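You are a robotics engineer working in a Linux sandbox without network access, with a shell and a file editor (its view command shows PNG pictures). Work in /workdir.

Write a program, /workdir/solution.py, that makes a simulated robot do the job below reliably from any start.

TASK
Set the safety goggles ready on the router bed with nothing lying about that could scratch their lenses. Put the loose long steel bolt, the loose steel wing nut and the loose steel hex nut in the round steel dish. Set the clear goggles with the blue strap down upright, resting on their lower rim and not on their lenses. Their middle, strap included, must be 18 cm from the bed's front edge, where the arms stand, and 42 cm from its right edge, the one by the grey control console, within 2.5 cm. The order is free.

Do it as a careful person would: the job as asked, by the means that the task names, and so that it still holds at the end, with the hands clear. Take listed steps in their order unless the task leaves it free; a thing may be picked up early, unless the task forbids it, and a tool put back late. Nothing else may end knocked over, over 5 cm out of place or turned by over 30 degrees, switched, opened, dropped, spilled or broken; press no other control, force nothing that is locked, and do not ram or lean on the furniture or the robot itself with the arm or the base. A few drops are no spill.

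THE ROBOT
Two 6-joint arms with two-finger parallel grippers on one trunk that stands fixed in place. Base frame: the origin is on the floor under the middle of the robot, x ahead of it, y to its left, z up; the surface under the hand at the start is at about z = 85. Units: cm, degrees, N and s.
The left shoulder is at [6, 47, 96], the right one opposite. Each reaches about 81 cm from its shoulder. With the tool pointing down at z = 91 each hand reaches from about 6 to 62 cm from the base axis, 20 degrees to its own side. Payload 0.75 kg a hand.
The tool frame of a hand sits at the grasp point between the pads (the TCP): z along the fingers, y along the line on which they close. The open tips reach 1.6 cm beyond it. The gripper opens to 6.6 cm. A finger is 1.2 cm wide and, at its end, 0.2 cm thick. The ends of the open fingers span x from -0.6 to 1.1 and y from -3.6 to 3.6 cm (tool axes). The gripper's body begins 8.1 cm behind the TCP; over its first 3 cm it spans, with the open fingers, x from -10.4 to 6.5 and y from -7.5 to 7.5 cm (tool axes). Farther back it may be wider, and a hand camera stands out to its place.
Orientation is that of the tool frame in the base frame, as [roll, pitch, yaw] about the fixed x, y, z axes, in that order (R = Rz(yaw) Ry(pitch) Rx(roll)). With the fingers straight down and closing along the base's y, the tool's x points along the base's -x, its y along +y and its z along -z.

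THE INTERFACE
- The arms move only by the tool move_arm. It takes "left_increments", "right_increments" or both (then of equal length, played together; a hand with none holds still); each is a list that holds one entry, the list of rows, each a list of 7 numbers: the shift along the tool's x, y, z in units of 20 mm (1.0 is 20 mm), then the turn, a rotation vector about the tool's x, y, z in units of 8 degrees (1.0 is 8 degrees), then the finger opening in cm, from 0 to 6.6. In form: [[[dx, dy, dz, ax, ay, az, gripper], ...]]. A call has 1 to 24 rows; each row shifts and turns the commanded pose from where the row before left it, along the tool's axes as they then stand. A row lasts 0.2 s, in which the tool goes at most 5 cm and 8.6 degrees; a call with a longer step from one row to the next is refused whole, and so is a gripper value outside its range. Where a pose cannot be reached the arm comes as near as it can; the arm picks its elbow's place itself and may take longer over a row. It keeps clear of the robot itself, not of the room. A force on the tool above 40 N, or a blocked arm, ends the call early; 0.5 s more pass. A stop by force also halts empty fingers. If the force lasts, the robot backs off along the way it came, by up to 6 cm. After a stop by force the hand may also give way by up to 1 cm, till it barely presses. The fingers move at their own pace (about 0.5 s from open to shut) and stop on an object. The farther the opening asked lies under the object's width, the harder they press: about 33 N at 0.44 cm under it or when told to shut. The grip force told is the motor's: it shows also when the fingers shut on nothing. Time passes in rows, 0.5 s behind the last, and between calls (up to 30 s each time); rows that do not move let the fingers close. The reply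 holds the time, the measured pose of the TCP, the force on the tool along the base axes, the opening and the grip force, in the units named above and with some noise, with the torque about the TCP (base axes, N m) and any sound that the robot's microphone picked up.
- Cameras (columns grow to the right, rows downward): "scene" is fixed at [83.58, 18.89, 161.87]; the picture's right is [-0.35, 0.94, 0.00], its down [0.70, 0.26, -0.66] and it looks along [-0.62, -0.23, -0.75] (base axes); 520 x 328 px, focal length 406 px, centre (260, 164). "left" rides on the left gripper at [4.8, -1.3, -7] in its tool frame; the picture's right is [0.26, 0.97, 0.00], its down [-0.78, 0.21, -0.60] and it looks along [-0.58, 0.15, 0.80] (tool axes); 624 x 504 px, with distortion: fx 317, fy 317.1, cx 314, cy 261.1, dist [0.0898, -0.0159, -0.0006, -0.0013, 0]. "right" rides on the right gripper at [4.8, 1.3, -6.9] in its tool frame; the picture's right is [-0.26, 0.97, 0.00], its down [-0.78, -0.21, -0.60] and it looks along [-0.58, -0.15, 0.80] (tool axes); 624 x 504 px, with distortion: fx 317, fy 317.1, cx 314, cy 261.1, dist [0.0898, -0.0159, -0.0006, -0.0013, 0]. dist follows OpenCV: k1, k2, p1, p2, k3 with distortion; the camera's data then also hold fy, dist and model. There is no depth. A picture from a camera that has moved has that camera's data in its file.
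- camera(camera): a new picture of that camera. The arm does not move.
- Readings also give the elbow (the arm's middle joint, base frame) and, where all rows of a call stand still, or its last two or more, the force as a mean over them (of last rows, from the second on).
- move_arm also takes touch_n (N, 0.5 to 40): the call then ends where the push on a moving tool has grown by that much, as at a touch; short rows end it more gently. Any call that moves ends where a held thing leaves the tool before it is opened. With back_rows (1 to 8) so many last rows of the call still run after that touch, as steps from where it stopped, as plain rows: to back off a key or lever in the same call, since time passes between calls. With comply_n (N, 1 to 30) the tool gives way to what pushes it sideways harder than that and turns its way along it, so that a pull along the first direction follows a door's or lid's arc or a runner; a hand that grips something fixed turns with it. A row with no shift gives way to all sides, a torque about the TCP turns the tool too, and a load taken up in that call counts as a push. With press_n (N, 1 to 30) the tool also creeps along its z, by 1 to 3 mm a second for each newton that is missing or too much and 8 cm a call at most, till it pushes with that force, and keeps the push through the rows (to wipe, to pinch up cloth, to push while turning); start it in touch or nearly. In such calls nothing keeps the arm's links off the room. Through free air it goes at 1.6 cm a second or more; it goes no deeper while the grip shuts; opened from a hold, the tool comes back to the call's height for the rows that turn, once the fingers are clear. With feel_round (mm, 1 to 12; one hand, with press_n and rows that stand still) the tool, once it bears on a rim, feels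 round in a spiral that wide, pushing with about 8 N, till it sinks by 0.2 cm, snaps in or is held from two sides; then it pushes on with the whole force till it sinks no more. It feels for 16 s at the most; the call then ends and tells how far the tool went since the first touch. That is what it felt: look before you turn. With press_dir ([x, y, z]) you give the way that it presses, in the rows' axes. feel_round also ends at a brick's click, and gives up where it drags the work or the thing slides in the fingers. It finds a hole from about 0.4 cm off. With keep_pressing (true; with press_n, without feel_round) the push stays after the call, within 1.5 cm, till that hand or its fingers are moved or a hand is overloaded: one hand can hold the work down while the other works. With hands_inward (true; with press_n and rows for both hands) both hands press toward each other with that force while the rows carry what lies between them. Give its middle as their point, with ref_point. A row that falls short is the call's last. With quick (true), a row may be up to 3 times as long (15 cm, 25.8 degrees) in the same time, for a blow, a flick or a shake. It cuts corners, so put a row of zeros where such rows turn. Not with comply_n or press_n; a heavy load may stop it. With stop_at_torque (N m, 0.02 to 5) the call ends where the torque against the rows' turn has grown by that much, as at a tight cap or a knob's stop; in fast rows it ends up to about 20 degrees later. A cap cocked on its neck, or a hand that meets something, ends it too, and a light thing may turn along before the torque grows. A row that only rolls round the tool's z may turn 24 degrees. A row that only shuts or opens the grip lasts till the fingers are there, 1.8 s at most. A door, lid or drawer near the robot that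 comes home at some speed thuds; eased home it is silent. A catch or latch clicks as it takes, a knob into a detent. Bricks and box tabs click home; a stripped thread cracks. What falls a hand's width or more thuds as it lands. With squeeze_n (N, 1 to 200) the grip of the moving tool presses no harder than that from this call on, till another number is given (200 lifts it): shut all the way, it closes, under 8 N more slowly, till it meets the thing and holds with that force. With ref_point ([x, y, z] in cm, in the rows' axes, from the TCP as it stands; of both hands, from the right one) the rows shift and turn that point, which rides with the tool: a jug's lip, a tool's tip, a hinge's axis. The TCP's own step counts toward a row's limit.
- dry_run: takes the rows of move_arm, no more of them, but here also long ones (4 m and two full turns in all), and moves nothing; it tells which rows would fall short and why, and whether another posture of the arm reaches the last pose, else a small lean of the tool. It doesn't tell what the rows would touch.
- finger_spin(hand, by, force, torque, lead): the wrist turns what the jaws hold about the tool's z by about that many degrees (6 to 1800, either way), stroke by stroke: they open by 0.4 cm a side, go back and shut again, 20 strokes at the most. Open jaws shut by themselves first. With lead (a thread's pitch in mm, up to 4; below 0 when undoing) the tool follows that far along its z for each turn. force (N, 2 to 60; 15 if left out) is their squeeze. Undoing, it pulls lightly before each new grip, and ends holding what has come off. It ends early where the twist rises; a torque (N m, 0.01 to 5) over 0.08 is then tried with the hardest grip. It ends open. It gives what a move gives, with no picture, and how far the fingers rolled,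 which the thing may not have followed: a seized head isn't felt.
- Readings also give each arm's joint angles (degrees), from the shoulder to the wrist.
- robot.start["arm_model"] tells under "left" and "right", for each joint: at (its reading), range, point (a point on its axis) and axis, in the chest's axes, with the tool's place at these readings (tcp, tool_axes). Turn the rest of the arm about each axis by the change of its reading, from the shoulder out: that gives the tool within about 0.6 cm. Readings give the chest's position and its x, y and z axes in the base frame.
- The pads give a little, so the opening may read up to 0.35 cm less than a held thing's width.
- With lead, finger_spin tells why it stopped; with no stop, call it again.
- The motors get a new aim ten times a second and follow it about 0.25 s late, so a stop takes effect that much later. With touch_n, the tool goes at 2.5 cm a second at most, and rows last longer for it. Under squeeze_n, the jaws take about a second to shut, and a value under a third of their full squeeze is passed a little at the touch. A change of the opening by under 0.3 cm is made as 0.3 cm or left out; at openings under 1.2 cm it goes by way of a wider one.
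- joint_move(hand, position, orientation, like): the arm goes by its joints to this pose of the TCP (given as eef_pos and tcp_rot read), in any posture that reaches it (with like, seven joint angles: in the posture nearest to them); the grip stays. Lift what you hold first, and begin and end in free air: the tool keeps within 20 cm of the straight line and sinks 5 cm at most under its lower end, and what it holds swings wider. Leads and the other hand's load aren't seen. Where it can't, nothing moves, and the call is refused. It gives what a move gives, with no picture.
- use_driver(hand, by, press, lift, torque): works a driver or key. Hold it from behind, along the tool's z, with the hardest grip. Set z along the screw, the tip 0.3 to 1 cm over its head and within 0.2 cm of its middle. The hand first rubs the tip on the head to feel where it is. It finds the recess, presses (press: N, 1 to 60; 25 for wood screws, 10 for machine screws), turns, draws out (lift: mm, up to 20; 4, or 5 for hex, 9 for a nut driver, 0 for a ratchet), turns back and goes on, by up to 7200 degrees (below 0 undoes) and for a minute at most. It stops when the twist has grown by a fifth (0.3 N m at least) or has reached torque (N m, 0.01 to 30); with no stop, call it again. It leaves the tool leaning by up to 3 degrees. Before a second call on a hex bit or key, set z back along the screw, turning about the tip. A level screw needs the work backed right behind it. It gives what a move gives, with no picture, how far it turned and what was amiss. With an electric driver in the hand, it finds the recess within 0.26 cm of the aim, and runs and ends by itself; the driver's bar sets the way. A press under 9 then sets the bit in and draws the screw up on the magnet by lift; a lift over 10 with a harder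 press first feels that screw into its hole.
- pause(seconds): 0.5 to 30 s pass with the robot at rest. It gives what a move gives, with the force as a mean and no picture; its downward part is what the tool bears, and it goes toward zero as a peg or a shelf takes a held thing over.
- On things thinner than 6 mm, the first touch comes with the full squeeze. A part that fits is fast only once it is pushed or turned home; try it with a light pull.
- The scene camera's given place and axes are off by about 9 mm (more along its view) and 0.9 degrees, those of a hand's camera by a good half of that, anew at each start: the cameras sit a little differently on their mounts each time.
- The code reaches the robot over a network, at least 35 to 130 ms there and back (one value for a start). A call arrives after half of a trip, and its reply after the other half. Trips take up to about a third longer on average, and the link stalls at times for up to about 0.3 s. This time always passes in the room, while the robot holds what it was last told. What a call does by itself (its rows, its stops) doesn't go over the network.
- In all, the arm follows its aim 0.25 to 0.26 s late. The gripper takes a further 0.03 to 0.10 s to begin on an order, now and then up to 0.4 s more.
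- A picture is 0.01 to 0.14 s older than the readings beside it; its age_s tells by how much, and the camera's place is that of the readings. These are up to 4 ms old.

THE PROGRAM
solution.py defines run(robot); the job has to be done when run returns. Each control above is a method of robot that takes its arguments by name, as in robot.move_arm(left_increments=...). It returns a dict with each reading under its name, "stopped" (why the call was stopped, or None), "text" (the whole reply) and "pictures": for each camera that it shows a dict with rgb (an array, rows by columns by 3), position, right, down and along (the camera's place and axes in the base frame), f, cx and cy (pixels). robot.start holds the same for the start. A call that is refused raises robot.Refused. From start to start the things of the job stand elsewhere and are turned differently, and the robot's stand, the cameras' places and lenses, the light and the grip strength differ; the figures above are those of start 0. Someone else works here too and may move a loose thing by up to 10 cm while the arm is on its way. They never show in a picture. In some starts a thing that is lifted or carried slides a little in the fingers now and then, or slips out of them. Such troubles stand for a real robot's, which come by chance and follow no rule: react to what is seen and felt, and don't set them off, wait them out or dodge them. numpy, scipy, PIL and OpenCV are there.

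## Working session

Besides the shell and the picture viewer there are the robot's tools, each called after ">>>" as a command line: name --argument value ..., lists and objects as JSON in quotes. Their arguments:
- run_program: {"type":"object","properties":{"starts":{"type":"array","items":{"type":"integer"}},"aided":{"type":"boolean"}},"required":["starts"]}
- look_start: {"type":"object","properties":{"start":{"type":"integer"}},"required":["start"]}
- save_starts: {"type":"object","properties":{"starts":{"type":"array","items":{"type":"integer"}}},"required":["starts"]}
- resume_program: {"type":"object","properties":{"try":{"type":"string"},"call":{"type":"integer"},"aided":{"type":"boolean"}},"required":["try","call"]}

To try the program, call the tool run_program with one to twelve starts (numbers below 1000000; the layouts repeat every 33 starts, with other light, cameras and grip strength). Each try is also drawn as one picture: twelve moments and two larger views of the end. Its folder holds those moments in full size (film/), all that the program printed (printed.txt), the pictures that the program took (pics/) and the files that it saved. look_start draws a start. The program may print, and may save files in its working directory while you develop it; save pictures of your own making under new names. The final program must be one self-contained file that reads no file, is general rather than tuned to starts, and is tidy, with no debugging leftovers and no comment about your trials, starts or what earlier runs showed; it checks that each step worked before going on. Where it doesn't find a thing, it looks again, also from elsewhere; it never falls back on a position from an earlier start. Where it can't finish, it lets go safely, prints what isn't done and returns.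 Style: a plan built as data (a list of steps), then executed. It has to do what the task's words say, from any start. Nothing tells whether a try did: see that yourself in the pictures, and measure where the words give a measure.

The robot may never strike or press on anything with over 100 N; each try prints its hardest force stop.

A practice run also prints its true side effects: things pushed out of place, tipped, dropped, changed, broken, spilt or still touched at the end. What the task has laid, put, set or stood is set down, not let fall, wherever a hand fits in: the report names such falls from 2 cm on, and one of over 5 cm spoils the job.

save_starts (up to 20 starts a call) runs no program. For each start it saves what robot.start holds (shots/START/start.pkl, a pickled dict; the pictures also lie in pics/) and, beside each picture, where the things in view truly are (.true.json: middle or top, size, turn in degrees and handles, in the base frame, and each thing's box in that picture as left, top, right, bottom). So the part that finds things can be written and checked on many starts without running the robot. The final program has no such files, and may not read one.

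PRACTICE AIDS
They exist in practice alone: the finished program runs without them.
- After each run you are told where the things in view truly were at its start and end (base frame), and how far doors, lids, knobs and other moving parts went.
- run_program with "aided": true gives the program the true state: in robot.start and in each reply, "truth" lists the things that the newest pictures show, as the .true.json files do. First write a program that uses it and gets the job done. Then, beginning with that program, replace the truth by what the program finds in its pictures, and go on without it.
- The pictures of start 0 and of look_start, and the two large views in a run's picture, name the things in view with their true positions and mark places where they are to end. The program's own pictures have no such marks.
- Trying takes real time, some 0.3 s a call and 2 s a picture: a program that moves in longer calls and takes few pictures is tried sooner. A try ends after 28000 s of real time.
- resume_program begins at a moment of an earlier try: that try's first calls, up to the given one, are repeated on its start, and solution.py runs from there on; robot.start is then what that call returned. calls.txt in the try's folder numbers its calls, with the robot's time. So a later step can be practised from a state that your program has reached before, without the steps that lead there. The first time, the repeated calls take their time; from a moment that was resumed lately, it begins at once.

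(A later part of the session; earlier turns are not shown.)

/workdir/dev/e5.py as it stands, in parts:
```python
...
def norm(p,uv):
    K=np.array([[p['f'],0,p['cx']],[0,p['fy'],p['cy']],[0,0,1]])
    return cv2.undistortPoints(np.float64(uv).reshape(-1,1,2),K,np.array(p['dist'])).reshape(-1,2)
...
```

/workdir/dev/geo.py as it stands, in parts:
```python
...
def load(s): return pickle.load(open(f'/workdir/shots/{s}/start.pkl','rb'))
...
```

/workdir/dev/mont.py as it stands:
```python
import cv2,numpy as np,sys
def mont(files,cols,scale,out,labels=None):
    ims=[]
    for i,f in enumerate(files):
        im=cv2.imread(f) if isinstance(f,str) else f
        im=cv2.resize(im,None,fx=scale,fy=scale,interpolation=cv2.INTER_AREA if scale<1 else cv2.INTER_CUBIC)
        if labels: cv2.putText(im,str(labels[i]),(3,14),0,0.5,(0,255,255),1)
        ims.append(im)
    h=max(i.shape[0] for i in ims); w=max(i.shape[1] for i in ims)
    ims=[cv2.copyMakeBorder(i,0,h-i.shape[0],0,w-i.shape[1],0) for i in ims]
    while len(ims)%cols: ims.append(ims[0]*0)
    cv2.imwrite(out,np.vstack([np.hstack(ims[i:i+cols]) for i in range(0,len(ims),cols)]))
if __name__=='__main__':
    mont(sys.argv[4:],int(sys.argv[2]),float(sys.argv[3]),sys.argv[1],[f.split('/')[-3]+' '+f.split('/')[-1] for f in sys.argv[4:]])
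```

```bash
cd /workdir && cat > dev/p1.py <<'E'
"""Put the loose bolt, wing nut and hex nut in the dish and set the goggles on their mark.

Both hands first photograph the bed. Those pictures calibrate the arms and cameras and show where
the bed's edges and the things are. Each thing is then looked at closely, picked, set down and
checked. Lengths are in cm, angles in degrees, forces in N; places are in the base frame.
"""
from dataclasses import dataclass
from functools import cached_property
from itertools import combinations, product

import cv2
import numpy as np
from scipy import ndimage
from scipy.optimize import least_squares, minimize
from scipy.spatial.transform import Rotation

BED = 85.0                      # height of the router bed
FROM_FRONT, FROM_RIGHT = 18.0, 42.0     # where the goggles' middle is to be

UPPER_ARM, FOREARM, HAND = 30.594, 30.0, 20.0
CROOK = 11.31                   # the upper arm's bend, which offsets shoulder and elbow readings
JOINT_LOW = np.array([-120, -60, 28, -110, 12, -171])
JOINT_HIGH = np.array([120, 67, 165, 110, 122, 171])
WIDE = 6.6                      # the widest opening
TIP = np.array([0.27, 0.0, 1.6])        # between the fingertips, in the tool frame
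TIP_CORNERS = np.array([[0.87, -3.37, 1.6], [0.87, 3.37, 1.6]])     # of the open fingers
# How far the six joints' zeros, the camera's place and the camera's turn may be off.
ERROR_SPREAD = np.array([1, .4, .5, 3, 1.5, 3, .4, .4, .5, .35, .35, .35])

# Poses (x, y, z, yaw, pitch, roll) whose pictures cover the bed from many wrist postures.
SURVEY = {
    "left": [(30, 5, 120, 80, 20, -15), (48, 9, 106, 50, 35, -20), (51, 38, 115, 90, 35, -15),
             (26, 42, 110, -10, 10, -10), (38, 26, 114, -140, 20, -5), (39, 43, 115, -160, 30, -5),
             (53, 38, 117, -120, 10, 10), (37, 12, 115, 150, 30, -15), (40, 7, 115, -150, 35, 10),
             (29, 10, 112, -150, 35, 5)],
    "right": [(35, -76, 109, 80, 20, 20), (33, -62, 115, 80, 30, 15), (32, -33, 109, 0, 25, -5),
              (42, -10, 108, -10, 30, 20), (34, -6, 120, -90, 35, 10), (51, -12, 113, -100, 30, 20),
              (35, -49, 115, -110, 30, 15), (48, -64, 114, -130, 35, -5), (32, -9, 116, 150, 35, 0),
              (37, -6, 113, 160, 30, -15)],
}
PARK = {"left": (32, 42, 112, 0, 0, 0), "right": (32, -50, 112, 0, 0, 0)}


class Trouble(Exception):
    """A step did not go as it should."""


# ---------------------------------------------------------------------------------- geometry

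def rot_y(angle):
    c, s = np.cos(np.radians(angle)), np.sin(np.radians(angle))
    return np.array([[c, 0, s], [0, 1, 0], [-s, 0, c]])


def rot_z(angle):
    c, s = np.cos(np.radians(angle)), np.sin(np.radians(angle))
    return np.array([[c, -s, 0], [s, c, 0], [0, 0, 1]])


def turn(vector):
    return Rotation.from_rotvec(vector, degrees=True).as_matrix()


def turn_vector(matrix):
    return Rotation.from_matrix(matrix).as_rotvec(degrees=True)


def length(vectors):
    return np.linalg.norm(vectors, axis=-1)


def bearing(vector):
    return np.degrees(np.arctan2(vector[1], vector[0]))


def over(place, height=0.0):
    """The point at this height over a place on the bed."""
    return np.array([place[0], place[1], BED + height])


def downward(yaw, pitch=0.0, roll=0.0):
    """Tool axes with the fingers down, then rolled, pitched and yawed."""
    return rot_z(yaw) @ rot_y(pitch) @ turn([roll, 0, 0]) @ np.diag([-1.0, 1.0, -1.0])


def listed_pose(entry):
    return np.array(entry[:3], float), downward(*entry[3:])


# -------------------------------------------------------------------------------------- arms

class Arm:
    """One arm. Its public poses are true ones; "read" poses are those the robot itself uses."""

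    def __init__(self, robot, side):
        self.robot, self.side = robot, side
        self.sense = 1 if side == "right" else -1
        start = robot.start
        self.shoulder = np.add(start["chest position"], start["arm_model"][side]["point"][1])
        self.errors = np.zeros(12)
        self.fingers = None     # mask of the open fingers in the hand's picture
        self.reply = start
        self.opening = self.gap
        self.command = self.read_pose()
        place, axes = self.command
        picture = start["pictures"][side]
        self.given_mount = (axes.T @ (picture["position"] - place), axes.T @ camera_axes(picture))

    def read_pose(self):
        angles = self.reply[self.side + "_tcp_rot"]
        return (np.array(self.reply[self.side + "_eef_pos"], float),
                Rotation.from_euler("xyz", angles, degrees=True).as_matrix())

    @property
    def gap(self):
        return self.reply[self.side + "_finger_gap"]

    @property
    def upward_force(self):
        return self.reply.get(self.side + "_mean force", self.reply[self.side + "_ft_force"])[2]

    @property
    def joints(self):
        return self.inverse(*self.read_pose())

    @property
    def pose(self):
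        return self.forward(self.joints + self.errors[:6])

    @property
    def tip(self):
        place, axes = self.pose
        return place + axes @ TIP

    @property
    def mount(self):
        return self.given_mount[0] + self.errors[6:9], turn(self.errors[9:]) @ self.given_mount[1]

    def forward(self, joints):
        waist = rot_z(self.sense * joints[0])
        upper = waist @ rot_y(joints[1] + CROOK)
        fore = waist @ rot_y(joints[1] + joints[2])
        axes = fore @ rot_z(self.sense * joints[3]) @ rot_y(joints[4]) @ rot_z(self.sense * joints[5])
        return self.shoulder + UPPER_ARM * upper[:, 2] + FOREARM * fore[:, 2] + HAND * axes[:, 2], axes

    def inverse(self, place, axes):
        def corner(a, b, opposite):
            return np.degrees(np.arccos(np.clip((a * a + b * b - opposite ** 2) / (2 * a * b), -1, 1)))

        wrist = place - HAND * axes[:, 2] - self.shoulder
        span = length(wrist)
        shoulder = np.degrees(np.arccos(wrist[2] / span)) - corner(UPPER_ARM, span, FOREARM) - CROOK
        elbow = 180 - corner(UPPER_ARM, FOREARM, span) + CROOK
        rest = (rot_z(bearing(wrist)) @ rot_y(shoulder + elbow)).T @ axes
        return np.array([self.sense * bearing(wrist), shoulder, elbow, self.sense * bearing(rest[:, 2]),
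                         np.degrees(np.arccos(np.clip(rest[2, 2], -1, 1))),
                         self.sense * bearing([-rest[2, 0], rest[2, 1]])])

    def joints_for(self, place, axes):
        """The joint readings at which the tool truly has this pose."""
        joints = self.inverse(place, axes) - self.errors[:6]
        return (joints + 180) % 360 - 180

    def margin(self, place, axes):
        """Degrees to the nearest joint limit at this pose; negative if out of reach."""
        joints = self.joints_for(place, axes)
        return min((joints - JOINT_LOW).min(), (JOINT_HIGH - joints).min())

    def swing(self, place, axes):
        """Go to a pose through free air, by the joints."""
        joints = self.joints_for(place, axes)
        place, axes = self.forward(joints)
        angles = Rotation.from_matrix(axes).as_euler("xyz", degrees=True)
        self.reply = self.robot.joint_move(hand=self.side, position=place.tolist(),
                                           orientation=angles.tolist(),
                                           like=np.insert(joints, 2, 0).tolist())
        self.command = self.read_pose() if self.reply["stopped"] else (place, axes)

    def play(self, poses, **options):
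        """Send read poses as rows. Tells whether they all ran."""
        for first in range(0, len(poses), 24):
            rows = []
            for place, axes in poses[first:first + 24]:
                last_place, last_axes = self.command
                rows.append(np.r_[last_axes.T @ (place - last_place) / 2,
                                  turn_vector(last_axes.T @ axes) / 8, self.opening].tolist())
                self.command = (place, axes)
            self.reply = self.robot.move_arm(**{self.side + "_increments": [rows]}, **options)
            if self.reply["stopped"]:
                self.command = self.read_pose()
                return False
        return True

    def look(self):
        return View(self, self.robot.camera(camera=self.side)["pictures"][self.side])


E
cat > dev/p2.py <<'E'
# ---------------------------------------------------------------------------------- pictures

def camera_axes(picture):
    return Rotation.from_matrix(np.c_[picture["right"], picture["down"], picture["along"]]).as_matrix()


class View:
    """A hand camera's picture with the camera's true pose."""

    def __init__(self, arm, picture):
        self.arm, self.rgb, self.gap = arm, np.asarray(picture["rgb"], np.uint8), arm.gap
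        self.lens = np.array([[picture["f"], 0, picture["cx"] - 0.5],
                              [0, picture.get("fy", picture["f"]), picture["cy"] - 0.5], [0, 0, 1]])
        self.distortion = np.array(picture.get("dist", np.zeros(5)), float)
        tool_axes = camera_axes(picture) @ arm.given_mount[1].T
        self.joints = arm.inverse(picture["position"] - tool_axes @ arm.given_mount[0], tool_axes)
        self.relocate()

    def relocate(self):
        """Take over the arm's calibration."""
        self.tool = place, axes = self.arm.forward(self.joints + self.arm.errors[:6])
        mount_place, mount_axes = self.arm.mount
        self.place, self.axes = place + axes @ mount_place, axes @ mount_axes

    def rays(self, pixels):
        """Unit rays through pixels, in the camera's axes."""
        flat = cv2.undistortPoints(np.float64(pixels).reshape(-1, 1, 2), self.lens, self.distortion)
        rays = np.c_[flat.reshape(-1, 2), np.ones(len(flat))]
        return rays / length(rays)[:, None]

    def pixels(self, points):
        """Where points show in the picture; those out of view land far outside it."""
        local = (np.asarray(points, float) - self.place) @ self.axes
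        depth = np.maximum(local[..., 2], 0.55 * length(local[..., :2]) + 1e-9)
        x, y = local[..., 0] / depth, local[..., 1] / depth
        k1, k2, p1, p2, k3 = self.distortion
        r = x * x + y * y
        gain = 1 + r * (k1 + r * (k2 + r * k3))
        bent = np.stack([x * gain + 2 * p1 * x * y + p2 * (r + 2 * x * x),
                         y * gain + 2 * p2 * x * y + p1 * (r + 2 * y * y)], -1)
        return bent * self.lens.diagonal()[:2] + self.lens[:2, 2]


# ------------------------------------------------------------------------------- calibration

def find_fingers(views):
    """The open fingers' mask (what is dark in all of a hand's views) and rays to their tips' corners."""
    red = np.percentile([view.rgb[..., 0] for view in views], 80, axis=0)
    dark = ndimage.binary_opening(red < 0.55 * np.percentile(red, 70))
    labels, _ = ndimage.label(dark)
    mask = np.isin(labels, labels[-1][labels[-1] > 0])
    rows, columns = np.nonzero(mask & ~ndimage.binary_erosion(mask, border_value=1))
    rays = views[0].rays(np.c_[columns, rows])
    place, axes = views[0].arm.given_mount
    along = rays @ axes.T
    rim = place + along * (TIP[2] - place[2]) / np.maximum(along[:, 2:], 0.05)
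    outward = rim[:, 0] - abs(rim[:, 1])
    tips = [rays[np.argmax(outward - 100 * (length(rim - corner) > 2.5))] for corner in TIP_CORNERS]
    return mask, np.array(tips)


def match_views(views):
    """Features seen in two views each: the views' numbers and the two rays."""
    sift, matcher = cv2.SIFT_create(nfeatures=1500, contrastThreshold=0.012), cv2.BFMatcher()
    features = {}
    for number, view in enumerate(views):
        free = cv2.erode(np.uint8(~view.arm.fingers), np.ones((15, 15)))
        spots, looks = sift.detectAndCompute(cv2.cvtColor(view.rgb, cv2.COLOR_RGB2GRAY), free)
        if len(spots) > 20:
            features[number] = (view.rays([spot.pt for spot in spots]),
                                np.sqrt(looks / looks.sum(1, keepdims=True)))
    pairs, rays = [], []
    for a, b in combinations(features, 2):
        nearest = matcher.knnMatch(features[a][1], features[b][1], k=2)
        found = np.array([(features[a][0][m.queryIdx], features[b][0][m.trainIdx])
                          for m, rival in nearest if m.distance < 0.78 * rival.distance])
        if len(found) < 12:
            continue
        landing = [view.place + ray * (BED + 2 - view.place[2]) / np.minimum(ray[:, 2:], -0.05)
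                   for view, ray in ((views[a], found[:, 0] @ views[a].axes.T),
                                     (views[b], found[:, 1] @ views[b].axes.T))]
        found = found[length(landing[0] - landing[1]) < 15]
        if len(found) < 12:
            continue
        flat = found[..., :2] / found[..., 2:]
        _, agree = cv2.findEssentialMat(flat[:, 0].copy(), flat[:, 1].copy(), np.eye(3), cv2.RANSAC,
                                        0.999, 0.004)
        if agree is not None and agree.sum() >= 10:
            rays.extend(found[agree.ravel() > 0])
            pairs.extend([(a, b)] * int(agree.sum()))
    return np.array(pairs), np.array(rays)


def calibrate(arms, views):
    """Fit the joints' zeros and the cameras' mounts so that matched rays meet."""
    tips = []
    for arm in arms:
        arm.fingers, corners = find_fingers([view for view in views if view.arm is arm])
        tips.append(corners)
    pairs, rays = match_views(views)
    if len(pairs) < 200:
        raise Trouble("the pictures have too little in common to calibrate the arms")
    focal = views[0].lens[0, 0]

    def ray_gaps(errors):
        for arm, own in zip(arms, errors.reshape(len(arms), -1)):
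            arm.errors = own.copy()
        for view in views:
            view.relocate()
        places = np.array([view.place for view in views])[pairs]
        along = np.einsum("npij,npj->npi", np.array([view.axes for view in views])[pairs], rays)
        normals = np.cross((places[:, 1] - places[:, 0])[:, None], along)
        return focal * (normals[:, 0] * along[:, 1]).sum(1) / length(normals.reshape(-1, 6))

    def misfit(errors, scale):
        gaps = ray_gaps(errors) / scale
        corners = np.array([(TIP_CORNERS - arm.mount[0]) @ arm.mount[1] for arm in arms])
        off = focal * (corners / length(corners)[..., None] - tips).ravel() / (5 * scale)
        return np.r_[0.5 * np.sign(gaps) * np.sqrt(np.log1p(gaps ** 2)),
                     3.0 * np.sign(off) * np.sqrt(np.log1p(off ** 2)),
                     errors / np.tile(ERROR_SPREAD, len(arms))]

    errors = np.zeros(len(ERROR_SPREAD) * len(arms))
    for scale in (10, 3, 0.7):
        errors = least_squares(misfit, errors, args=(scale,), max_nfev=15).x
    left_over = np.median(abs(ray_gaps(errors)))
    print(f"calibrated on {len(pairs)} matches, to {left_over:.2f} px")
    if left_over > 0.8:
        raise Trouble("the pictures do not agree after calibration")


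E
cat > dev/rec.py <<'E'


import pickle as _pk
class Rec:
    """dev only: records every call"""
    def __init__(s,robot): s.r=robot; s.start=robot.start; s.Refused=robot.Refused; s.log=[]
    def __getattr__(s,n):
        def f(**k):
            r=getattr(s.r,n)(**k); s.log.append((n,k,dict(r))); return r
        return f
    def dump(s): _pk.dump((dict(s.start),s.log),open('log.pkl','wb'))
E
cat dev/p1.py dev/p2.py dev/rec.py > solution.py; cat >> solution.py <<'E'
import time
def run(robot):
    robot=Rec(robot); np.set_printoptions(precision=2,suppress=True,linewidth=200)
    arms=[Arm(robot,s) for s in('left','right')]
    def sw(a,p,R):
        a.swing(p,R); t=a.reply['time_s']; l=a.inverse(*a.command)-a.joints; p0=a.read_pose()[0]
        a.play([a.command]); print(a.side,t,l,a.read_pose()[0]-p0,a.reply['stopped'])
    try:
        for a in arms: sw(a,*listed_pose(PARK[a.side]))
        print(robot.log[0][2]['text'][-300:])
        V=[]
        for a in arms[::-1]:
            for e in SURVEY[a.side]:
                sw(a,*listed_pose(e)); V.append(a.look())
            sw(a,*listed_pose(PARK[a.side]))
        t=time.time();calibrate(arms,V);print(time.time()-t,[a.errors for a in arms])
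        T={}
        for n,k,r in robot.log:
            for t in r.get('truth') or []:
                if t.get('foot_top_z',[99])[0]<85.3: T[t['name']]=t
        a=arms[0]
        for n in('wing nut','nut','bolt'):
            c=np.array(T[n]['centre']); az=bearing(c-a.shoulder)
            for yaw,pitch in((0,-10),(150,30),(-150,30)):
                R=downward(az+yaw,pitch); p=c-R@(a.mount[0]+a.mount[1]@[0,-3,17]); p[2]=max(p[2],95)
                if a.margin(p,R)>0:
                    hi=p+[0,0,10]-2*np.r_[np.cos(np.radians(az)),np.sin(np.radians(az)),0]
                    if a.margin(hi,R)<0: continue
                    sw(a,hi,R); a.play([a.forward(a.joints_for(x,R)) for x in np.linspace(hi,p,5)]+[a.forward(a.joints_for(p,R))]*2); a.look()
                    a.play([a.forward(a.joints_for(x,R)) for x in np.linspace(p,hi,5)])
    finally: robot.dump()
E
python3 -c "import solution"
```

```text
(no output)
```

>>> run_program --starts '[30,2,8,24,5]' --aided true

```text
start 30: the program ran to its end; ended at 111 s after 98 calls; force stops 0; side effects: none; picture: runs/006_start30/film.png
truly, at the start (base frame, cm): bolt middle [40.5, 30.5, 85.9], turned -145.0 degrees; steel parts dish middle [37.7, 6.5, 87.1], turned 67.0 degrees; wing nut middle [53.7, -7.7, 86.0], turned -176.0 degrees; nut middle [39.9, 19.6, 85.4], turned -58.0 degrees; safety goggles middle [37.0, -13.0, 88.7], turned 0.0 degrees; router bed front strip top [34.8, 1.0, 85.0], turned -90.0 degrees; locating pin middle [51.0, -12.5, 87.6], turned -90.0 degrees; tool setter pad middle [52.0, -19.0, 86.8], slid to -0.0 (shut 0.0, open 0.3); locating pin middle [54.0, -12.5, 87.6], turned -90.0 degrees; tool setter middle [52.0, -19.0, 85.8], turned -90.0 degrees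; wing nut middle [55.9, 17.1, 87.6], turned -90.0 degrees; hold-down clamp middle [56.1, 17.1, 86.0], turned 91.0 degrees; pin block middle [55.5, -12.5, 86.0], turned -90.0 degrees; clamp bolt middle [55.9, 17.1, 86.3], turned -90.0 degrees; locating pin middle [57.0, -12.5, 87.6], turned -90.0 degrees; engraving router bit middle [53.8, -25.5, 87.3], turned -90.0 degrees
truly, at the end (base frame, cm): bolt middle [40.5, 30.5, 85.9], turned -145.0 degrees; steel parts dish middle [37.7, 6.5, 87.1], turned 67.0 degrees; wing nut middle [53.7, -7.7, 86.0], turned -176.0 degrees; nut middle [39.9, 19.6, 85.4], turned -58.0 degrees; safety goggles middle [37.0, -13.0, 88.7], turned 0.0 degrees; router bed front strip top [34.8, 1.0, 85.0], turned -90.0 degrees; down jog key middle [51.6, -50.8, 90.3], slid to -0.0 (shut 0.0, open 0.3); wing nut middle [55.9, 17.1, 87.6], turned -90.0 degrees; forward jog key middle [52.0, -45.3, 90.3], slid to -0.0 (shut 0.0, open 0.3); hold-down clamp middle [56.1, 17.1, 86.0], turned 91.0 degrees; program dial middle [53.5, -56.5, 90.9], turned to 180.0 degrees (shut 0.0, open 180.0); right jog key middle [54.5, -48.0, 90.3], slid to -0.0 (shut 0.0, open 0.3); left jog key middle [54.5, -42.6, 90.3], slid to -0.0 (shut 0.0, open 0.3); up jog key middle [57.2, -50.8, 90.3], slid to -0.0 (shut 0.0, open 0.3); back jog key middle [57.0, -45.3, 90.3], slid to -0.0 (shut 0.0, open 0.3); power switch middle [53.5, -65.5, 90.9], turned to 0.0 degrees (shut 0.0, open 90.0)
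truly, parts that move: tool setter pad slides from 0 (shut) to 3 (open) mm: -0 at the start, -0 to -0 on the way, -0 at the end; down jog key slides from 0 (shut) to 3 (open) mm: -0 at the start, -0 to -0 on the way, -0 at the end; program dial turns from 0 (shut) to 180 (open) degrees: 180 at the start, 180 to 180 on the way, 180 at the end; power switch turns from 0 (shut) to 90 (open) degrees: 0 at the start, 0 to 0 on the way, 0 at the end; emergency stop button slides from 0 (shut) to 8 (open) mm: 0 at the start, 0 to 0 on the way, 0 at the end; forward jog key slides from 0 (shut) to 3 (open) mm: -0 at the start, -0 to -0 on the way, -0 at the end; right jog key slides from 0 (shut) to 3 (open) mm: -0 at the start, -0 to -0 on the way, -0 at the end; pause key slides from 0 (shut) to 3 (open) mm: -0 at the start, -0 to -0 on the way, -0 at the end
grasp_force: 0.1
right_joint angles: [59.9, 11.8, 0.0, 71.5, 0.0, 97.8, 59.9]
right_elbow: [12.01, -36.7, 124.19]
chest position: [0.02, 0.0, 96.01]
chest axes: [[1.0, 0.0001, 0.0], [-0.0001, 1.0, 0.0], [0.0, 0.0, 1.0]]
right 7.5 [-0.16 -0.19 -0.88 -0.35  0.14 -0.52] [ 0.02 -0.01 -0.01] None
right 9.6 [ 0.43 -1.87  0.26 -0.47  0.32  0.11] [-0.05  0.07 -0.03] None
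right 12.8 [ 0.18 -0.02  0.04  0.42  0.27  0.41] [-0.02  0.05  0.  ] None
right 15.5 [ 0.1  -0.22 -0.93  0.64 -0.15  0.26] [ 0.02  0.03 -0.01] None
right 18.2 [ 0.27 -2.31  0.24 -0.23 -0.48  0.3 ] [-0.02 -0.02  0.02] None
right 20.1 [-0.31 -0.17 -0.92  0.12 -0.46 -0.35] [ 0.14 -0.02 -0.07] None
right 22.9 [-0.35 -1.29  0.11  0.53  0.17 -0.14] [-0.03  0.    0.  ] None
right 25.5 [-0.17 -0.02 -1.25  0.35  0.46  0.25] [ 0.02 -0.01  0.  ] None
right 29.6 [ 0.32 -0.14 -0.94 -0.58  0.31 -0.43] [-0.04  0.02  0.  ] None
right 31.9 [-0.11 -2.65  0.51 -0.14 -0.57  0.2 ] [-0.01 -0.04 -0.06] None
right 34.9 [-0.23 -1.5   0.3   0.13  0.11  0.2 ] [-0.05  0.01  0.01] None
left 38.1 [ 0.19 -0.51 -0.33  0.03 -0.35  0.26] [ 0.02 -0.02  0.01] None
left 40.5 [-0.19 -0.28 -0.03  0.61 -0.14 -0.39] [ 0.01 -0.02 -0.02] None
left 42.8 [-0.25 -2.   -0.12  0.06  0.25  0.21] [0.01 0.07 0.01] None
left 45.7 [ 0.25 -1.29  0.2  -0.23  0.18 -0.6 ] [-0.03  0.01 -0.02] None
left 48.5 [ 0.33 -0.05 -0.78 -0.58  0.08 -0.37] [ 0.   -0.05  0.01] None
left 50.8 [-0.07 -1.54  0.28 -0.55 -0.29 -0.24] [ 0.01  0.04 -0.04] None
left 53.6 [-0.18  0.16 -1.42  0.07  0.66  0.48] [ 0.02 -0.01  0.  ] None
left 56.1 [ 0.07 -2.34  0.28 -0.23 -0.46 -0.66] [0.01 0.   0.  ] None
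left 58.5 [ 0.1  -0.68 -0.1  -0.29 -0.32  0.76] [ 0.08 -0.14 -0.43] None
left 60.8 [ 0.21 -2.36  0.28 -0.18  0.03  0.43] [-0.1  -0.02 -0.06] None
left 63.6 [-0.28 -1.38  0.04  0.15 -0.01  0.15] [-0.02  0.01 -0.01] None
calibrated on 1266 matches, to 0.26 px
2.857247829437256 [array([ 0.66,  0.23,  0.34, -3.66,  0.87,  2.42,  0.56, -0.17, -0.28,  0.19,  0.06, -0.03]), array([ 0.37,  0.08,  0.46,  0.75, -1.69,  1.07, -0.47, -0.32,  0.11,  0.48, -0.26, -0.09])]
left 68.6 [ 0.33 -0.09 -0.74 -0.07 -0.45 -0.25] [ 0.02 -0.09 -0.06] None
left 75.6 [-0.05 -1.79  0.07  0.16 -0.29  0.64] [0.   0.   0.01] None
left 84.1 [ 0.16 -1.72 -0.01 -0.12 -0.18 -0.42] [0.01 0.   0.01] None
left 91.0 [-0.2  -1.41 -0.7   0.15  0.22  0.13] [-0.02  0.04 -0.01] None
left 97.8 [-0.23 -1.31 -0.17  0.29 -0.09  0.37] [0.01 0.01 0.  ] None
left 106.3 [ 0.17 -1.38 -0.07 -0.37 -0.11 -0.29] [0.02 0.01 0.01] None

start 2: the program crashed; ended at 2 s after 2 calls; force stops 0; side effects: none; picture: runs/006_start2/film.png
truly, at the start (base frame, cm): bolt middle [45.7, 36.7, 85.9], turned 13.0 degrees; steel parts dish middle [38.3, 11.9, 87.1], turned 77.0 degrees; wing nut middle [54.8, 2.1, 86.0], turned 174.0 degrees; nut middle [52.1, 20.0, 85.4], turned -82.0 degrees; safety goggles middle [42.0, -8.0, 88.7], turned 0.0 degrees; router bed front strip top [39.8, 6.0, 85.0], turned -90.0 degrees; locating pin middle [56.0, -7.5, 87.6], turned -90.0 degrees; tool setter pad middle [57.0, -14.0, 86.8], slid to -0.0 (shut 0.0, open 0.3); wing nut middle [60.9, 22.1, 87.6], turned -90.0 degrees; locating pin middle [59.0, -7.5, 87.6], turned -90.0 degrees; tool setter middle [57.0, -14.0, 85.8], turned -90.0 degrees; hold-down clamp middle [61.1, 22.1, 86.0], turned 91.0 degrees;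 clamp bolt middle [60.9, 22.1, 86.3], turned -90.0 degrees; pin block middle [60.5, -7.5, 86.0], turned -90.0 degrees; locating pin middle [62.0, -7.5, 87.6], turned -90.0 degrees; engraving router bit middle [58.8, -20.5, 87.3], turned -90.0 degrees
truly, at the end (base frame, cm): bolt middle [45.7, 36.7, 85.9], turned 13.0 degrees; steel parts dish middle [38.3, 11.9, 87.1], turned 77.0 degrees; wing nut middle [54.8, 2.1, 86.0], turned 174.0 degrees; nut middle [52.1, 20.0, 85.4], turned -82.0 degrees; safety goggles middle [42.0, -8.0, 88.7], turned 0.0 degrees; router bed front strip top [39.8, 6.0, 85.0], turned -90.0 degrees; locating pin middle [56.0, -7.5, 87.6], turned -90.0 degrees; tool setter pad middle [57.0, -14.0, 86.8], slid to -0.0 (shut 0.0, open 0.3); locating pin middle [59.0, -7.5, 87.6], turned -90.0 degrees; tool setter middle [57.0, -14.0, 85.8], turned -90.0 degrees; pin block middle [60.5, -7.5, 86.0], turned -90.0 degrees; locating pin middle [62.0, -7.5, 87.6], turned -90.0 degrees; engraving router bit middle [58.8, -20.5, 87.3], turned -90.0 degrees; bit rack middle [60.2, -20.5, 86.0], turned -90.0 degrees; locating pin middle [65.0, -7.5, 87.6], turned -90.0 degrees; wing nut middle [60.9, 22.1, 87.6], turned -90.0 degrees
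truly, parts that move: tool setter pad slides from 0 (shut) to 3 (open) mm: -0 at the start, -0 to -0 on the way, -0 at the end
Traceback (most recent call last):
  File "solution.py", line 348, in run
    for a in arms: sw(a,*listed_pose(PARK[a.side]))
                   ~~^^^^^^^^^^^^^^^^^^^^^^^^^^^^^^
  File "solution.py", line 346, in sw
    a.play([a.command]); print(a.side,t,l,a.read_pose()[0]-p0,a.reply['stopped'])
    ~~~~~~^^^^^^^^^^^^^
  File "solution.py", line 188, in play
    self.reply = self.robot.move_arm(**{self.side + "_increments": [rows]}, **options)
                 ~~~~~~~~~~~~~~~~~~~^^^^^^^^^^^^^^^^^^^^^^^^^^^^^^^^^^^^^^^^^^^^^^^^^^
  File "solution.py", line 337, in f
    r=getattr(s.r,n)(**k); s.log.append((n,k,dict(r))); return r
Refused: 6.61 is not a number from 0 to 6.6

start 8: the program ran to its end; ended at 130 s after 113 calls; force stops 0; side effects: none; picture: runs/006_start8/film.png
truly, at the start (base frame, cm): bolt middle [25.8, 22.2, 85.9], turned -46.0 degrees; steel parts dish middle [41.1, 15.1, 87.1], turned -10.0 degrees; wing nut middle [52.2, 20.5, 86.0], turned -96.0 degrees; nut middle [43.5, 30.4, 85.4], turned 52.0 degrees; safety goggles middle [34.2, -4.2, 88.7], turned 0.0 degrees; router bed front strip top [34.8, 11.0, 85.0], turned -90.0 degrees; wing nut middle [55.9, 27.1, 87.6], turned -90.0 degrees; hold-down clamp middle [56.1, 27.1, 86.0], turned 91.0 degrees; locating pin middle [51.0, -2.5, 87.6], turned -90.0 degrees; tool setter pad middle [52.0, -9.0, 86.8], slid to -0.0 (shut 0.0, open 0.3); locating pin middle [54.0, -2.5, 87.6], turned -90.0 degrees; tool setter middle [52.0, -9.0, 85.8], turned -90.0 degrees; pin block middle [55.5, -2.5, 86.0], turned -90.0 degrees; locating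 pin middle [57.0, -2.5, 87.6], turned -90.0 degrees; engraving router bit middle [53.8, -15.5, 87.3], turned -90.0 degrees; bit rack middle [55.2, -15.5, 86.0], turned -90.0 degrees
truly, at the end (base frame, cm): bolt middle [25.8, 22.2, 85.9], turned -46.0 degrees; steel parts dish middle [41.1, 15.1, 87.1], turned -10.0 degrees; wing nut middle [52.2, 20.5, 86.0], turned -96.0 degrees; nut middle [43.5, 30.4, 85.4], turned 52.0 degrees; safety goggles middle [34.2, -4.2, 88.7], turned 0.0 degrees; router bed front strip top [34.8, 11.0, 85.0], turned -90.0 degrees; program dial middle [53.5, -46.5, 90.9], turned to 180.0 degrees (shut 0.0, open 180.0); power switch middle [53.5, -55.5, 90.9], turned to 0.0 degrees (shut 0.0, open 90.0); down jog key middle [51.6, -40.8, 90.3], slid to -0.0 (shut 0.0, open 0.3); forward jog key middle [52.0, -35.3, 90.3], slid to -0.0 (shut 0.0, open 0.3); up jog key middle [57.2, -40.8, 90.3], slid to -0.0 (shut 0.0, open 0.3); left jog key middle [54.5, -32.6, 90.3], slid to -0.0 (shut 0.0, open 0.3); pause key middle [60.8, -47.2, 90.3], slid to -0.0 (shut 0.0, open 0.3); emergency stop button middle [62.2, -55.5, 92.0], slid to 0.0 (shut 0.0, open 0.8); wing nut middle [55.9, 27.1, 87.6], turned -90.0 degrees; hold-down clamp middle [56.1, 27.1, 86.0], turned 91.0 degrees
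truly, parts that move: tool setter pad slides from 0 (shut) to 3 (open) mm: -0 at the start, -0 to -0 on the way, -0 at the end; program dial turns from 0 (shut) to 180 (open) degrees: 180 at the start, 180 to 180 on the way, 180 at the end; down jog key slides from 0 (shut) to 3 (open) mm: -0 at the start, -0 to -0 on the way, -0 at the end; power switch turns from 0 (shut) to 90 (open) degrees: 0 at the start, 0 to 0 on the way, 0 at the end; forward jog key slides from 0 (shut) to 3 (open) mm: -0 at the start, -0 to -0 on the way, -0 at the end; left jog key slides from 0 (shut) to 3 (open) mm: -0 at the start, -0 to -0 on the way, -0 at the end; emergency stop button slides from 0 (shut) to 8 (open) mm: 0 at the start, 0 to 0 on the way, 0 at the end; home key slides from 0 (shut) to 3 (open) mm: -0 at the start, -0 to -0 on the way, -0 at the end
0]]
right 6.9 [-0.26  0.09 -1.17 -0.22  0.33 -0.56] [-0.01 -0.05 -0.03] None
right 8.9 [ 0.43 -1.98  0.38 -0.58  0.39  0.46] [-0.05  0.07  0.  ] None
right 12.0 [ 0.2  -0.15  0.23  0.32  0.27  0.56] [-0.02  0.   -0.02] None
right 14.5 [ 0.22 -0.51 -0.4   0.32 -0.61  0.09] [-0.02  0.07 -0.01] None
right 17.2 [ 0.11 -2.11 -0.23  0.04 -0.03  0.26] [ 0.03 -0.01 -0.03] None
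right 19.0 [-0.15 -0.11 -0.93 -0.29 -0.64 -0.11] [ 0.16 -0.03  0.04] None
right 21.7 [-0.29 -1.69  0.46  0.53  0.04 -0.16] [-0.03 -0.01 -0.02] None
right 24.2 [-0.09 -0.05 -1.09  0.25  0.38  0.31] [ 0.03 -0.02  0.  ] None
right 28.3 [ 0.17 -0.46 -0.4  -0.27 -0.03 -0.29] [-0.05  0.03  0.  ] None
right 30.5 [-0.21 -2.78  0.49  0.1  -0.74 -0.13] [ 0.03 -0.01  0.01] None
right 33.4 [-0.3  -1.61  0.22  0.26  0.11  0.34] [-0.03 -0.01 -0.01] None
left 36.5 [ 0.15 -0.18 -0.78  0.01 -0.24  0.32] [-0.03 -0.05  0.01] None
left 38.8 [-0.12 -0.38  0.26  0.65 -0.49 -0.54] [-0.01 -0.05 -0.02] None
left 41.0 [-0.16 -2.32  0.29  0.06  0.08  0.14] [-0.01  0.03 -0.05] None
left 43.8 [ 0.25 -1.24  0.22 -0.28  0.26 -0.3 ] [-0.03  0.02 -0.03] None
left 46.6 [ 0.19  0.06 -1.03 -0.41 -0.1  -0.23] [ 0.03 -0.02  0.  ] None
left 48.8 [-0.32 -1.6   0.22 -0.27 -0.27 -0.29] [-0.07  0.12  0.  ] None
left 51.5 [-0.02  0.33 -1.8  -0.15  0.8   0.41] [ 0.03 -0.02  0.02] None
left 54.0 [ 0.17 -2.25  0.15 -0.39 -0.32 -0.3 ] [-0.01  0.01 -0.01] None
left 56.2 [-0.01 -0.18 -1.05 -0.18  0.23  0.47] [0.02 0.   0.  ] None
left 58.5 [ 0.23 -2.58  0.5  -0.3  -0.26  0.26] [-0.07  0.02  0.02] None
left 61.2 [-0.29 -1.4   0.08  0.39  0.12  0.18] [-0.03  0.02 -0.02] None
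calibrated on 1387 matches, to 0.29 px
3.261087417602539 [array([-0.19,  0.42, -0.37,  0.11,  0.55,  4.48,  0.35, -0.38, -0.4 , -0.18, -0.11, -0.09]), array([-1.15,  0.06,  0.4 ,  3.63, -0.78,  4.49,  0.14,  0.28, -0.17,  0.13,  0.42, -0.06])]
left 66.7 [ 0.26  0.12 -1.33 -0.11  0.04 -0.33] [ 0.15 -0.2   0.  ] None
left 73.4 [-0.06 -2.3  -0.06  0.18 -0.13  0.31] [0.01 0.   0.01] None
left 81.9 [ 0.22 -2.19 -0.11 -0.29  0.09 -0.  ] [-0.01  0.    0.  ] None
left 88.7 [-0.13 -1.76  0.11  0.07  0.29  0.48] [-0.05  0.06 -0.06] None
left 95.4 [-0.05 -1.69  0.1   0.17 -0.27  0.32] [0.   0.   0.01] None
left 103.8 [ 0.19 -1.6   0.01 -0.47 -0.05  0.1 ] [0. 0. 0.] None
left 110.5 [ 0.29 -1.43  0.14  0.01  0.24  0.69] [-0.19  0.01  0.  ] None
left 117.1 [-0.13 -1.15  0.06  0.29 -0.24  0.25] [0.01 0.   0.  ] None
left 125.6 [ 0.02 -1.2   0.03 -0.15 -0.18 -0.42] [0.01 0.   0.01] None

start 24: the program ran to its end; ended at 139 s after 113 calls; force stops 0; side effects: none; picture: runs/006_start24/film.png
truly, at the start (base frame, cm): bolt middle [34.1, 14.6, 85.9], turned -69.0 degrees; steel parts dish middle [35.5, -4.0, 87.1], turned -81.0 degrees; wing nut middle [48.2, 3.8, 86.0], turned -140.0 degrees; nut middle [42.9, 26.4, 85.4], turned 69.0 degrees; safety goggles middle [37.4, -26.2, 88.7], turned 89.0 degrees; router bed front strip top [34.8, -9.0, 85.0], turned -90.0 degrees; locating pin middle [51.0, -22.5, 87.6], turned -90.0 degrees; tool setter pad middle [52.0, -29.0, 86.8], slid to -0.0 (shut 0.0, open 0.3); locating pin middle [54.0, -22.5, 87.6], turned -90.0 degrees; tool setter middle [52.0, -29.0, 85.8], turned -90.0 degrees; locating pin middle [57.0, -22.5, 87.6], turned -90.0 degrees; pin block middle [55.5, -22.5, 86.0], turned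 -90.0 degrees; engraving router bit middle [53.8, -35.5, 87.3], turned -90.0 degrees; bit rack middle [55.2, -35.5, 86.0], turned -90.0 degrees; ball-nose router bit middle [56.6, -35.5, 87.3], turned -90.0 degrees; locating pin middle [60.0, -22.5, 87.6], turned -90.0 degrees
truly, at the end (base frame, cm): bolt middle [34.1, 14.6, 85.9], turned -69.0 degrees; steel parts dish middle [35.5, -4.0, 87.1], turned -81.0 degrees; wing nut middle [48.2, 3.8, 86.0], turned -140.0 degrees; nut middle [42.9, 26.4, 85.4], turned 69.0 degrees; safety goggles middle [37.4, -26.2, 88.7], turned 89.0 degrees; router bed front strip top [34.8, -9.0, 85.0], turned -90.0 degrees; forward jog key middle [52.0, -55.3, 90.3], slid to -0.0 (shut 0.0, open 0.3); down jog key middle [51.6, -60.8, 90.3], slid to -0.0 (shut 0.0, open 0.3); left jog key middle [54.5, -52.6, 90.3], slid to -0.0 (shut 0.0, open 0.3); wing nut middle [55.9, 7.1, 87.6], turned -90.0 degrees; hold-down clamp middle [56.1, 7.1, 86.0], turned 91.0 degrees; right jog key middle [54.5, -58.0, 90.3], slid to -0.0 (shut 0.0, open 0.3); back jog key middle [57.0, -55.3, 90.3], slid to -0.0 (shut 0.0, open 0.3); program dial middle [53.5, -66.5, 90.9], turned to 180.0 degrees (shut 0.0, open 180.0); up jog key middle [57.2, -60.8, 90.3], slid to -0.0 (shut 0.0, open 0.3); home key middle [59.9, -55.3, 90.3], slid to -0.0 (shut 0.0, open 0.3)
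truly, parts that move: tool setter pad slides from 0 (shut) to 3 (open) mm: -0 at the start, -0 to -0 on the way, -0 at the end; left jog key slides from 0 (shut) to 3 (open) mm: -0 at the start, -0 to -0 on the way, -0 at the end; right jog key slides from 0 (shut) to 3 (open) mm: -0 at the start, -0 to -0 on the way, -0 at the end; back jog key slides from 0 (shut) to 3 (open) mm: -0 at the start, -0 to -0 on the way, -0 at the end; program dial turns from 0 (shut) to 180 (open) degrees: 180 at the start, 180 to 180 on the way, 180 at the end; up jog key slides from 0 (shut) to 3 (open) mm: -0 at the start, -0 to -0 on the way, -0 at the end; home key slides from 0 (shut) to 3 (open) mm: -0 at the start, -0 to -0 on the way, -0 at the end; power switch turns from 0 (shut) to 90 (open) degrees: 0 at the start, 0 to 0 on the way, 0 at the end
 0.0, 1.0]]
right 7.4 [-0.16 -0.27 -0.71 -0.25  0.11 -0.19] [ 0.   -0.04  0.03] None
right 9.6 [ 0.38 -1.97  0.29 -0.33  0.26  0.23] [-0.02  0.03 -0.02] None
right 12.9 [ 0.26  0.15 -0.17  0.16  0.53  0.27] [-0.01  0.01  0.  ] None
right 15.7 [ 0.12 -0.13 -1.14  0.51  0.14  0.38] [ 0.03  0.09 -0.01] None
right 18.5 [ 0.06 -2.13 -0.2   0.11 -0.01  0.12] [-0.04 -0.03  0.02] None
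right 20.6 [-0.28 -0.16 -0.94  0.02 -0.52 -0.28] [0.11 0.01 0.05] None
right 23.5 [-0.21 -1.54  0.21  0.35  0.09 -0.24] [-0.05 -0.03  0.  ] None
right 26.2 [-0.14 -0.05 -0.95  0.57  0.37  0.32] [ 0.04 -0.02 -0.01] None
right 30.5 [ 0.19 -0.39 -0.53 -0.3   0.09 -0.25] [-0.02  0.01  0.  ] None
right 32.9 [-0.23 -2.53  0.16  0.09 -0.52 -0.26] [ 0.04 -0.02 -0.03] None
right 36.1 [-0.29 -1.36  0.    0.22  0.38  0.15] [-0.04 -0.07 -0.04] None
left 39.5 [ 0.15  0.03 -1.    0.07 -0.08  0.2 ] [-0.01 -0.02  0.  ] None
left 42.0 [-0.11 -0.42  0.33  0.48 -0.6  -0.32] [-0.02 -0.05  0.02] None
left 44.3 [-0.27 -2.15 -0.1   0.17  0.31  0.2 ] [-0.02  0.01 -0.04] None
left 47.3 [ 0.08 -1.36  0.08 -0.09  0.34 -0.41] [-0.04  0.01 -0.02] None
left 50.3 [ 0.3   0.1  -0.96 -0.48  0.15 -0.29] [ 0.03 -0.05  0.02] None
left 52.6 [-0.29 -1.75  0.22 -0.33 -0.34 -0.3 ] [-0.08  0.06  0.02] None
left 55.6 [-0.2  -0.01 -1.15  0.22  0.41  0.03] [ 0.02 -0.01  0.  ] None
left 58.2 [ 0.38 -2.33  0.17 -0.76 -0.32 -0.04] [-0.03 -0.05  0.08] None
left 60.7 [ 0.19 -0.24 -0.68 -0.48  0.1   0.53] [-0.04 -0.04  0.02] None
left 63.1 [ 0.23 -2.58  0.46 -0.33 -0.43  0.23] [-0.02  0.03 -0.03] None
left 66.1 [-0.25 -1.68  0.2   0.24  0.01  0.4 ] [-0.02  0.   -0.01] None
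calibrated on 876 matches, to 0.36 px
3.3380651473999023 [array([ 0.46,  0.15,  0.14, -2.99,  1.31, -0.56, -0.5 , -0.35,  0.15, -0.02,  0.06,  0.14]), array([-1.12, -0.22, -0.43,  4.41,  0.08,  1.9 , -0.04, -0.67, -0.25,  0.24, -0.01, -0.11])]
left 72.1 [ 0.18 -0.36 -0.62  0.03 -0.45 -0.33] [ 0.03 -0.05  0.01] None
left 79.3 [-0.19 -2.68 -0.17  0.42 -0.15 -0.08] [ 0.   -0.01  0.  ] None
left 88.3 [ 0.17 -2.65 -0.21 -0.18  0.09 -0.36] [0. 0. 0.] None
left 95.5 [-0.14 -1.87  0.04  0.05  0.1   0.37] [-0.09  0.07 -0.05] None
left 102.5 [-0.29 -1.86  0.06  0.55 -0.37  0.01] [0. 0. 0.] None
left 111.3 [ 0.23 -1.9   0.12 -0.44 -0.3  -0.12] [0.   0.   0.01] None
left 118.6 [ 0.26 -0.05 -0.7  -0.    0.02  0.3 ] [-0.01  0.    0.  ] None
left 125.6 [-0.2  -1.84  0.03  0.35 -0.27  0.37] [ 0.   -0.01  0.  ] None
left 134.4 [ 0.16 -1.78 -0.2  -0.27  0.06 -0.31] [0. 0. 0.] None

start 5: the program crashed; ended at 2 s after 2 calls; force stops 0; side effects: none; picture: runs/006_start5/film.png
truly, at the start (base frame, cm): bolt middle [25.7, 16.6, 85.9], turned 63.0 degrees; steel parts dish middle [40.8, 11.3, 87.1], turned 178.0 degrees; wing nut middle [52.0, 10.4, 86.0], turned -62.0 degrees; nut middle [46.1, 23.0, 85.4], turned 87.0 degrees; safety goggles middle [37.0, -13.0, 88.7], turned 0.0 degrees; router bed front strip top [34.8, 1.0, 85.0], turned -90.0 degrees; locating pin middle [51.0, -12.5, 87.6], turned -90.0 degrees; tool setter pad middle [52.0, -19.0, 86.8], slid to -0.0 (shut 0.0, open 0.3); locating pin middle [54.0, -12.5, 87.6], turned -90.0 degrees; tool setter middle [52.0, -19.0, 85.8], turned -90.0 degrees; pin block middle [55.5, -12.5, 86.0], turned -90.0 degrees; locating pin middle [57.0, -12.5, 87.6], turned -90.0 degrees; engraving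 router bit middle [53.8, -25.5, 87.3], turned -90.0 degrees; wing nut middle [55.9, 17.1, 87.6], turned -90.0 degrees; hold-down clamp middle [56.1, 17.1, 86.0], turned 91.0 degrees; clamp bolt middle [55.9, 17.1, 86.3], turned -90.0 degrees
truly, at the end (base frame, cm): bolt middle [25.7, 16.6, 85.9], turned 63.0 degrees; steel parts dish middle [40.8, 11.3, 87.1], turned 178.0 degrees; wing nut middle [52.0, 10.4, 86.0], turned -62.0 degrees; nut middle [46.1, 23.0, 85.4], turned 87.0 degrees; safety goggles middle [37.0, -13.0, 88.7], turned 0.0 degrees; router bed front strip top [34.8, 1.0, 85.0], turned -90.0 degrees; locating pin middle [51.0, -12.5, 87.6], turned -90.0 degrees; tool setter pad middle [52.0, -19.0, 86.8], slid to -0.0 (shut 0.0, open 0.3); locating pin middle [54.0, -12.5, 87.6], turned -90.0 degrees; tool setter middle [52.0, -19.0, 85.8], turned -90.0 degrees; pin block middle [55.5, -12.5, 86.0], turned -90.0 degrees; locating pin middle [57.0, -12.5, 87.6], turned -90.0 degrees; engraving router bit middle [53.8, -25.5, 87.3], turned -90.0 degrees; bit rack middle [55.2, -25.5, 86.0], turned -90.0 degrees; locating pin middle [60.0, -12.5, 87.6], turned -90.0 degrees; ball-nose router bit middle [56.6, -25.5, 87.3], turned -90.0 degrees
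truly, parts that move: tool setter pad slides from 0 (shut) to 3 (open) mm: -0 at the start, -0 to -0 on the way, -0 at the end
Traceback (most recent call last):
  File "solution.py", line 348, in run
    for a in arms: sw(a,*listed_pose(PARK[a.side]))
                   ~~^^^^^^^^^^^^^^^^^^^^^^^^^^^^^^
  File "solution.py", line 346, in sw
    a.play([a.command]); print(a.side,t,l,a.read_pose()[0]-p0,a.reply['stopped'])
    ~~~~~~^^^^^^^^^^^^^
  File "solution.py", line 188, in play
    self.reply = self.robot.move_arm(**{self.side + "_increments": [rows]}, **options)
                 ~~~~~~~~~~~~~~~~~~~^^^^^^^^^^^^^^^^^^^^^^^^^^^^^^^^^^^^^^^^^^^^^^^^^^
  File "solution.py", line 337, in f
    r=getattr(s.r,n)(**k); s.log.append((n,k,dict(r))); return r
Refused: 6.61 is not a number from 0 to 6.6
```

```bash
cd /workdir/dev && sed -i 's/self.opening = self.gap$/self.opening = WIDE/' p1.py && cat > ld.py <<'E'
import pickle,sys,os,glob,numpy as np,cv2
from mont import mont
np.set_printoptions(precision=2,suppress=True,linewidth=200)
for _f in ('p1.py','p2.py','p3.py','p4.py','p5.py'):
    if os.path.exists('/workdir/dev/'+_f): exec(compile(open('/workdir/dev/'+_f).read(),'/workdir/dev/'+_f,'exec'))
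class Fake: pass
def loadrun(d,cache=True):
    """-> arms, views (first 20 = survey), truth dict, log"""
    d=d if os.path.exists(d) else '/workdir/runs/'+d
    st,log=pickle.load(open(d+'/log.pkl','rb')); rb=Fake(); rb.start=st
    arms={s:Arm(rb,s) for s in('left','right')};V=[];T={}
    if isinstance(log[0],dict): log=[x for r in log for x in(('move_arm',{},r['last']),('camera',{'camera':r['cam']},r))];N=52
    else: N=20
    for n,k,r in [('start',{},st)]+log:
        if 'left_eef_pos' in r:
            for a in arms.values(): a.reply=r
        if n=='camera' and k['camera'] in arms:
            V.append(View(arms[k['camera']],r['pictures'][k['camera']])); V[-1].truth=r.get('truth')
        for t in r.get('truth') or []:
            if t.get('foot_top_z',[0])[0]<85.3: T.setdefault(t['name'],t)
    arms=list(arms.values())
    if cache and os.path.exists(d+'/cal.pkl'):
        for a,(e,f) in zip(arms,pickle.load(open(d+'/cal.pkl','rb'))): a.errors,a.fingers=e,f
    else:
        calibrate(arms,V[:N]); pickle.dump([(a.errors,a.fingers) for a in arms],open(d+'/cal.pkl','wb'))
    for v in V: v.relocate()
    return arms,V,T,log
def crop(v,c,r,size=150,gamma=.8):
    u=v.pixels(np.array(c,float));h=r*330/length(v.place-c)
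    if not(h<u[0]<624-h and h<u[1]<504-h) or v.arm.fingers[int(u[1]),int(u[0])]: return None
    k=size/2/h
    return cv2.warpAffine((255*(v.rgb[...,::-1]/255)**gamma).astype(np.uint8),np.array([[k,0,size/2-k*u[0]],[0,k,size/2-k*u[1]]]),(size,size),flags=cv2.INTER_CUBIC)
E
cat > e6.py <<'E'
from ld import *
ims=[]
for d in('006_start30','006_start8','006_start24'):
    arms,V,T,log=loadrun(d)
    for n,r in(('wing nut',2.8),('nut',2),('bolt',4)):
        c=np.array(T[n]['centre']);L=[crop(v,c,r) for v in sorted(V,key=lambda v:length(v.place-c))];L=[x for x in L if x is not None][:11]
        ims+=L+[L[0]*0]*(11-len(L))
mont(ims,11,1,'m.png')
E
python3 e6.py
```

```text
calibrated on 1266 matches, to 0.26 px
calibrated on 1387 matches, to 0.29 px
calibrated on 876 matches, to 0.36 px
```

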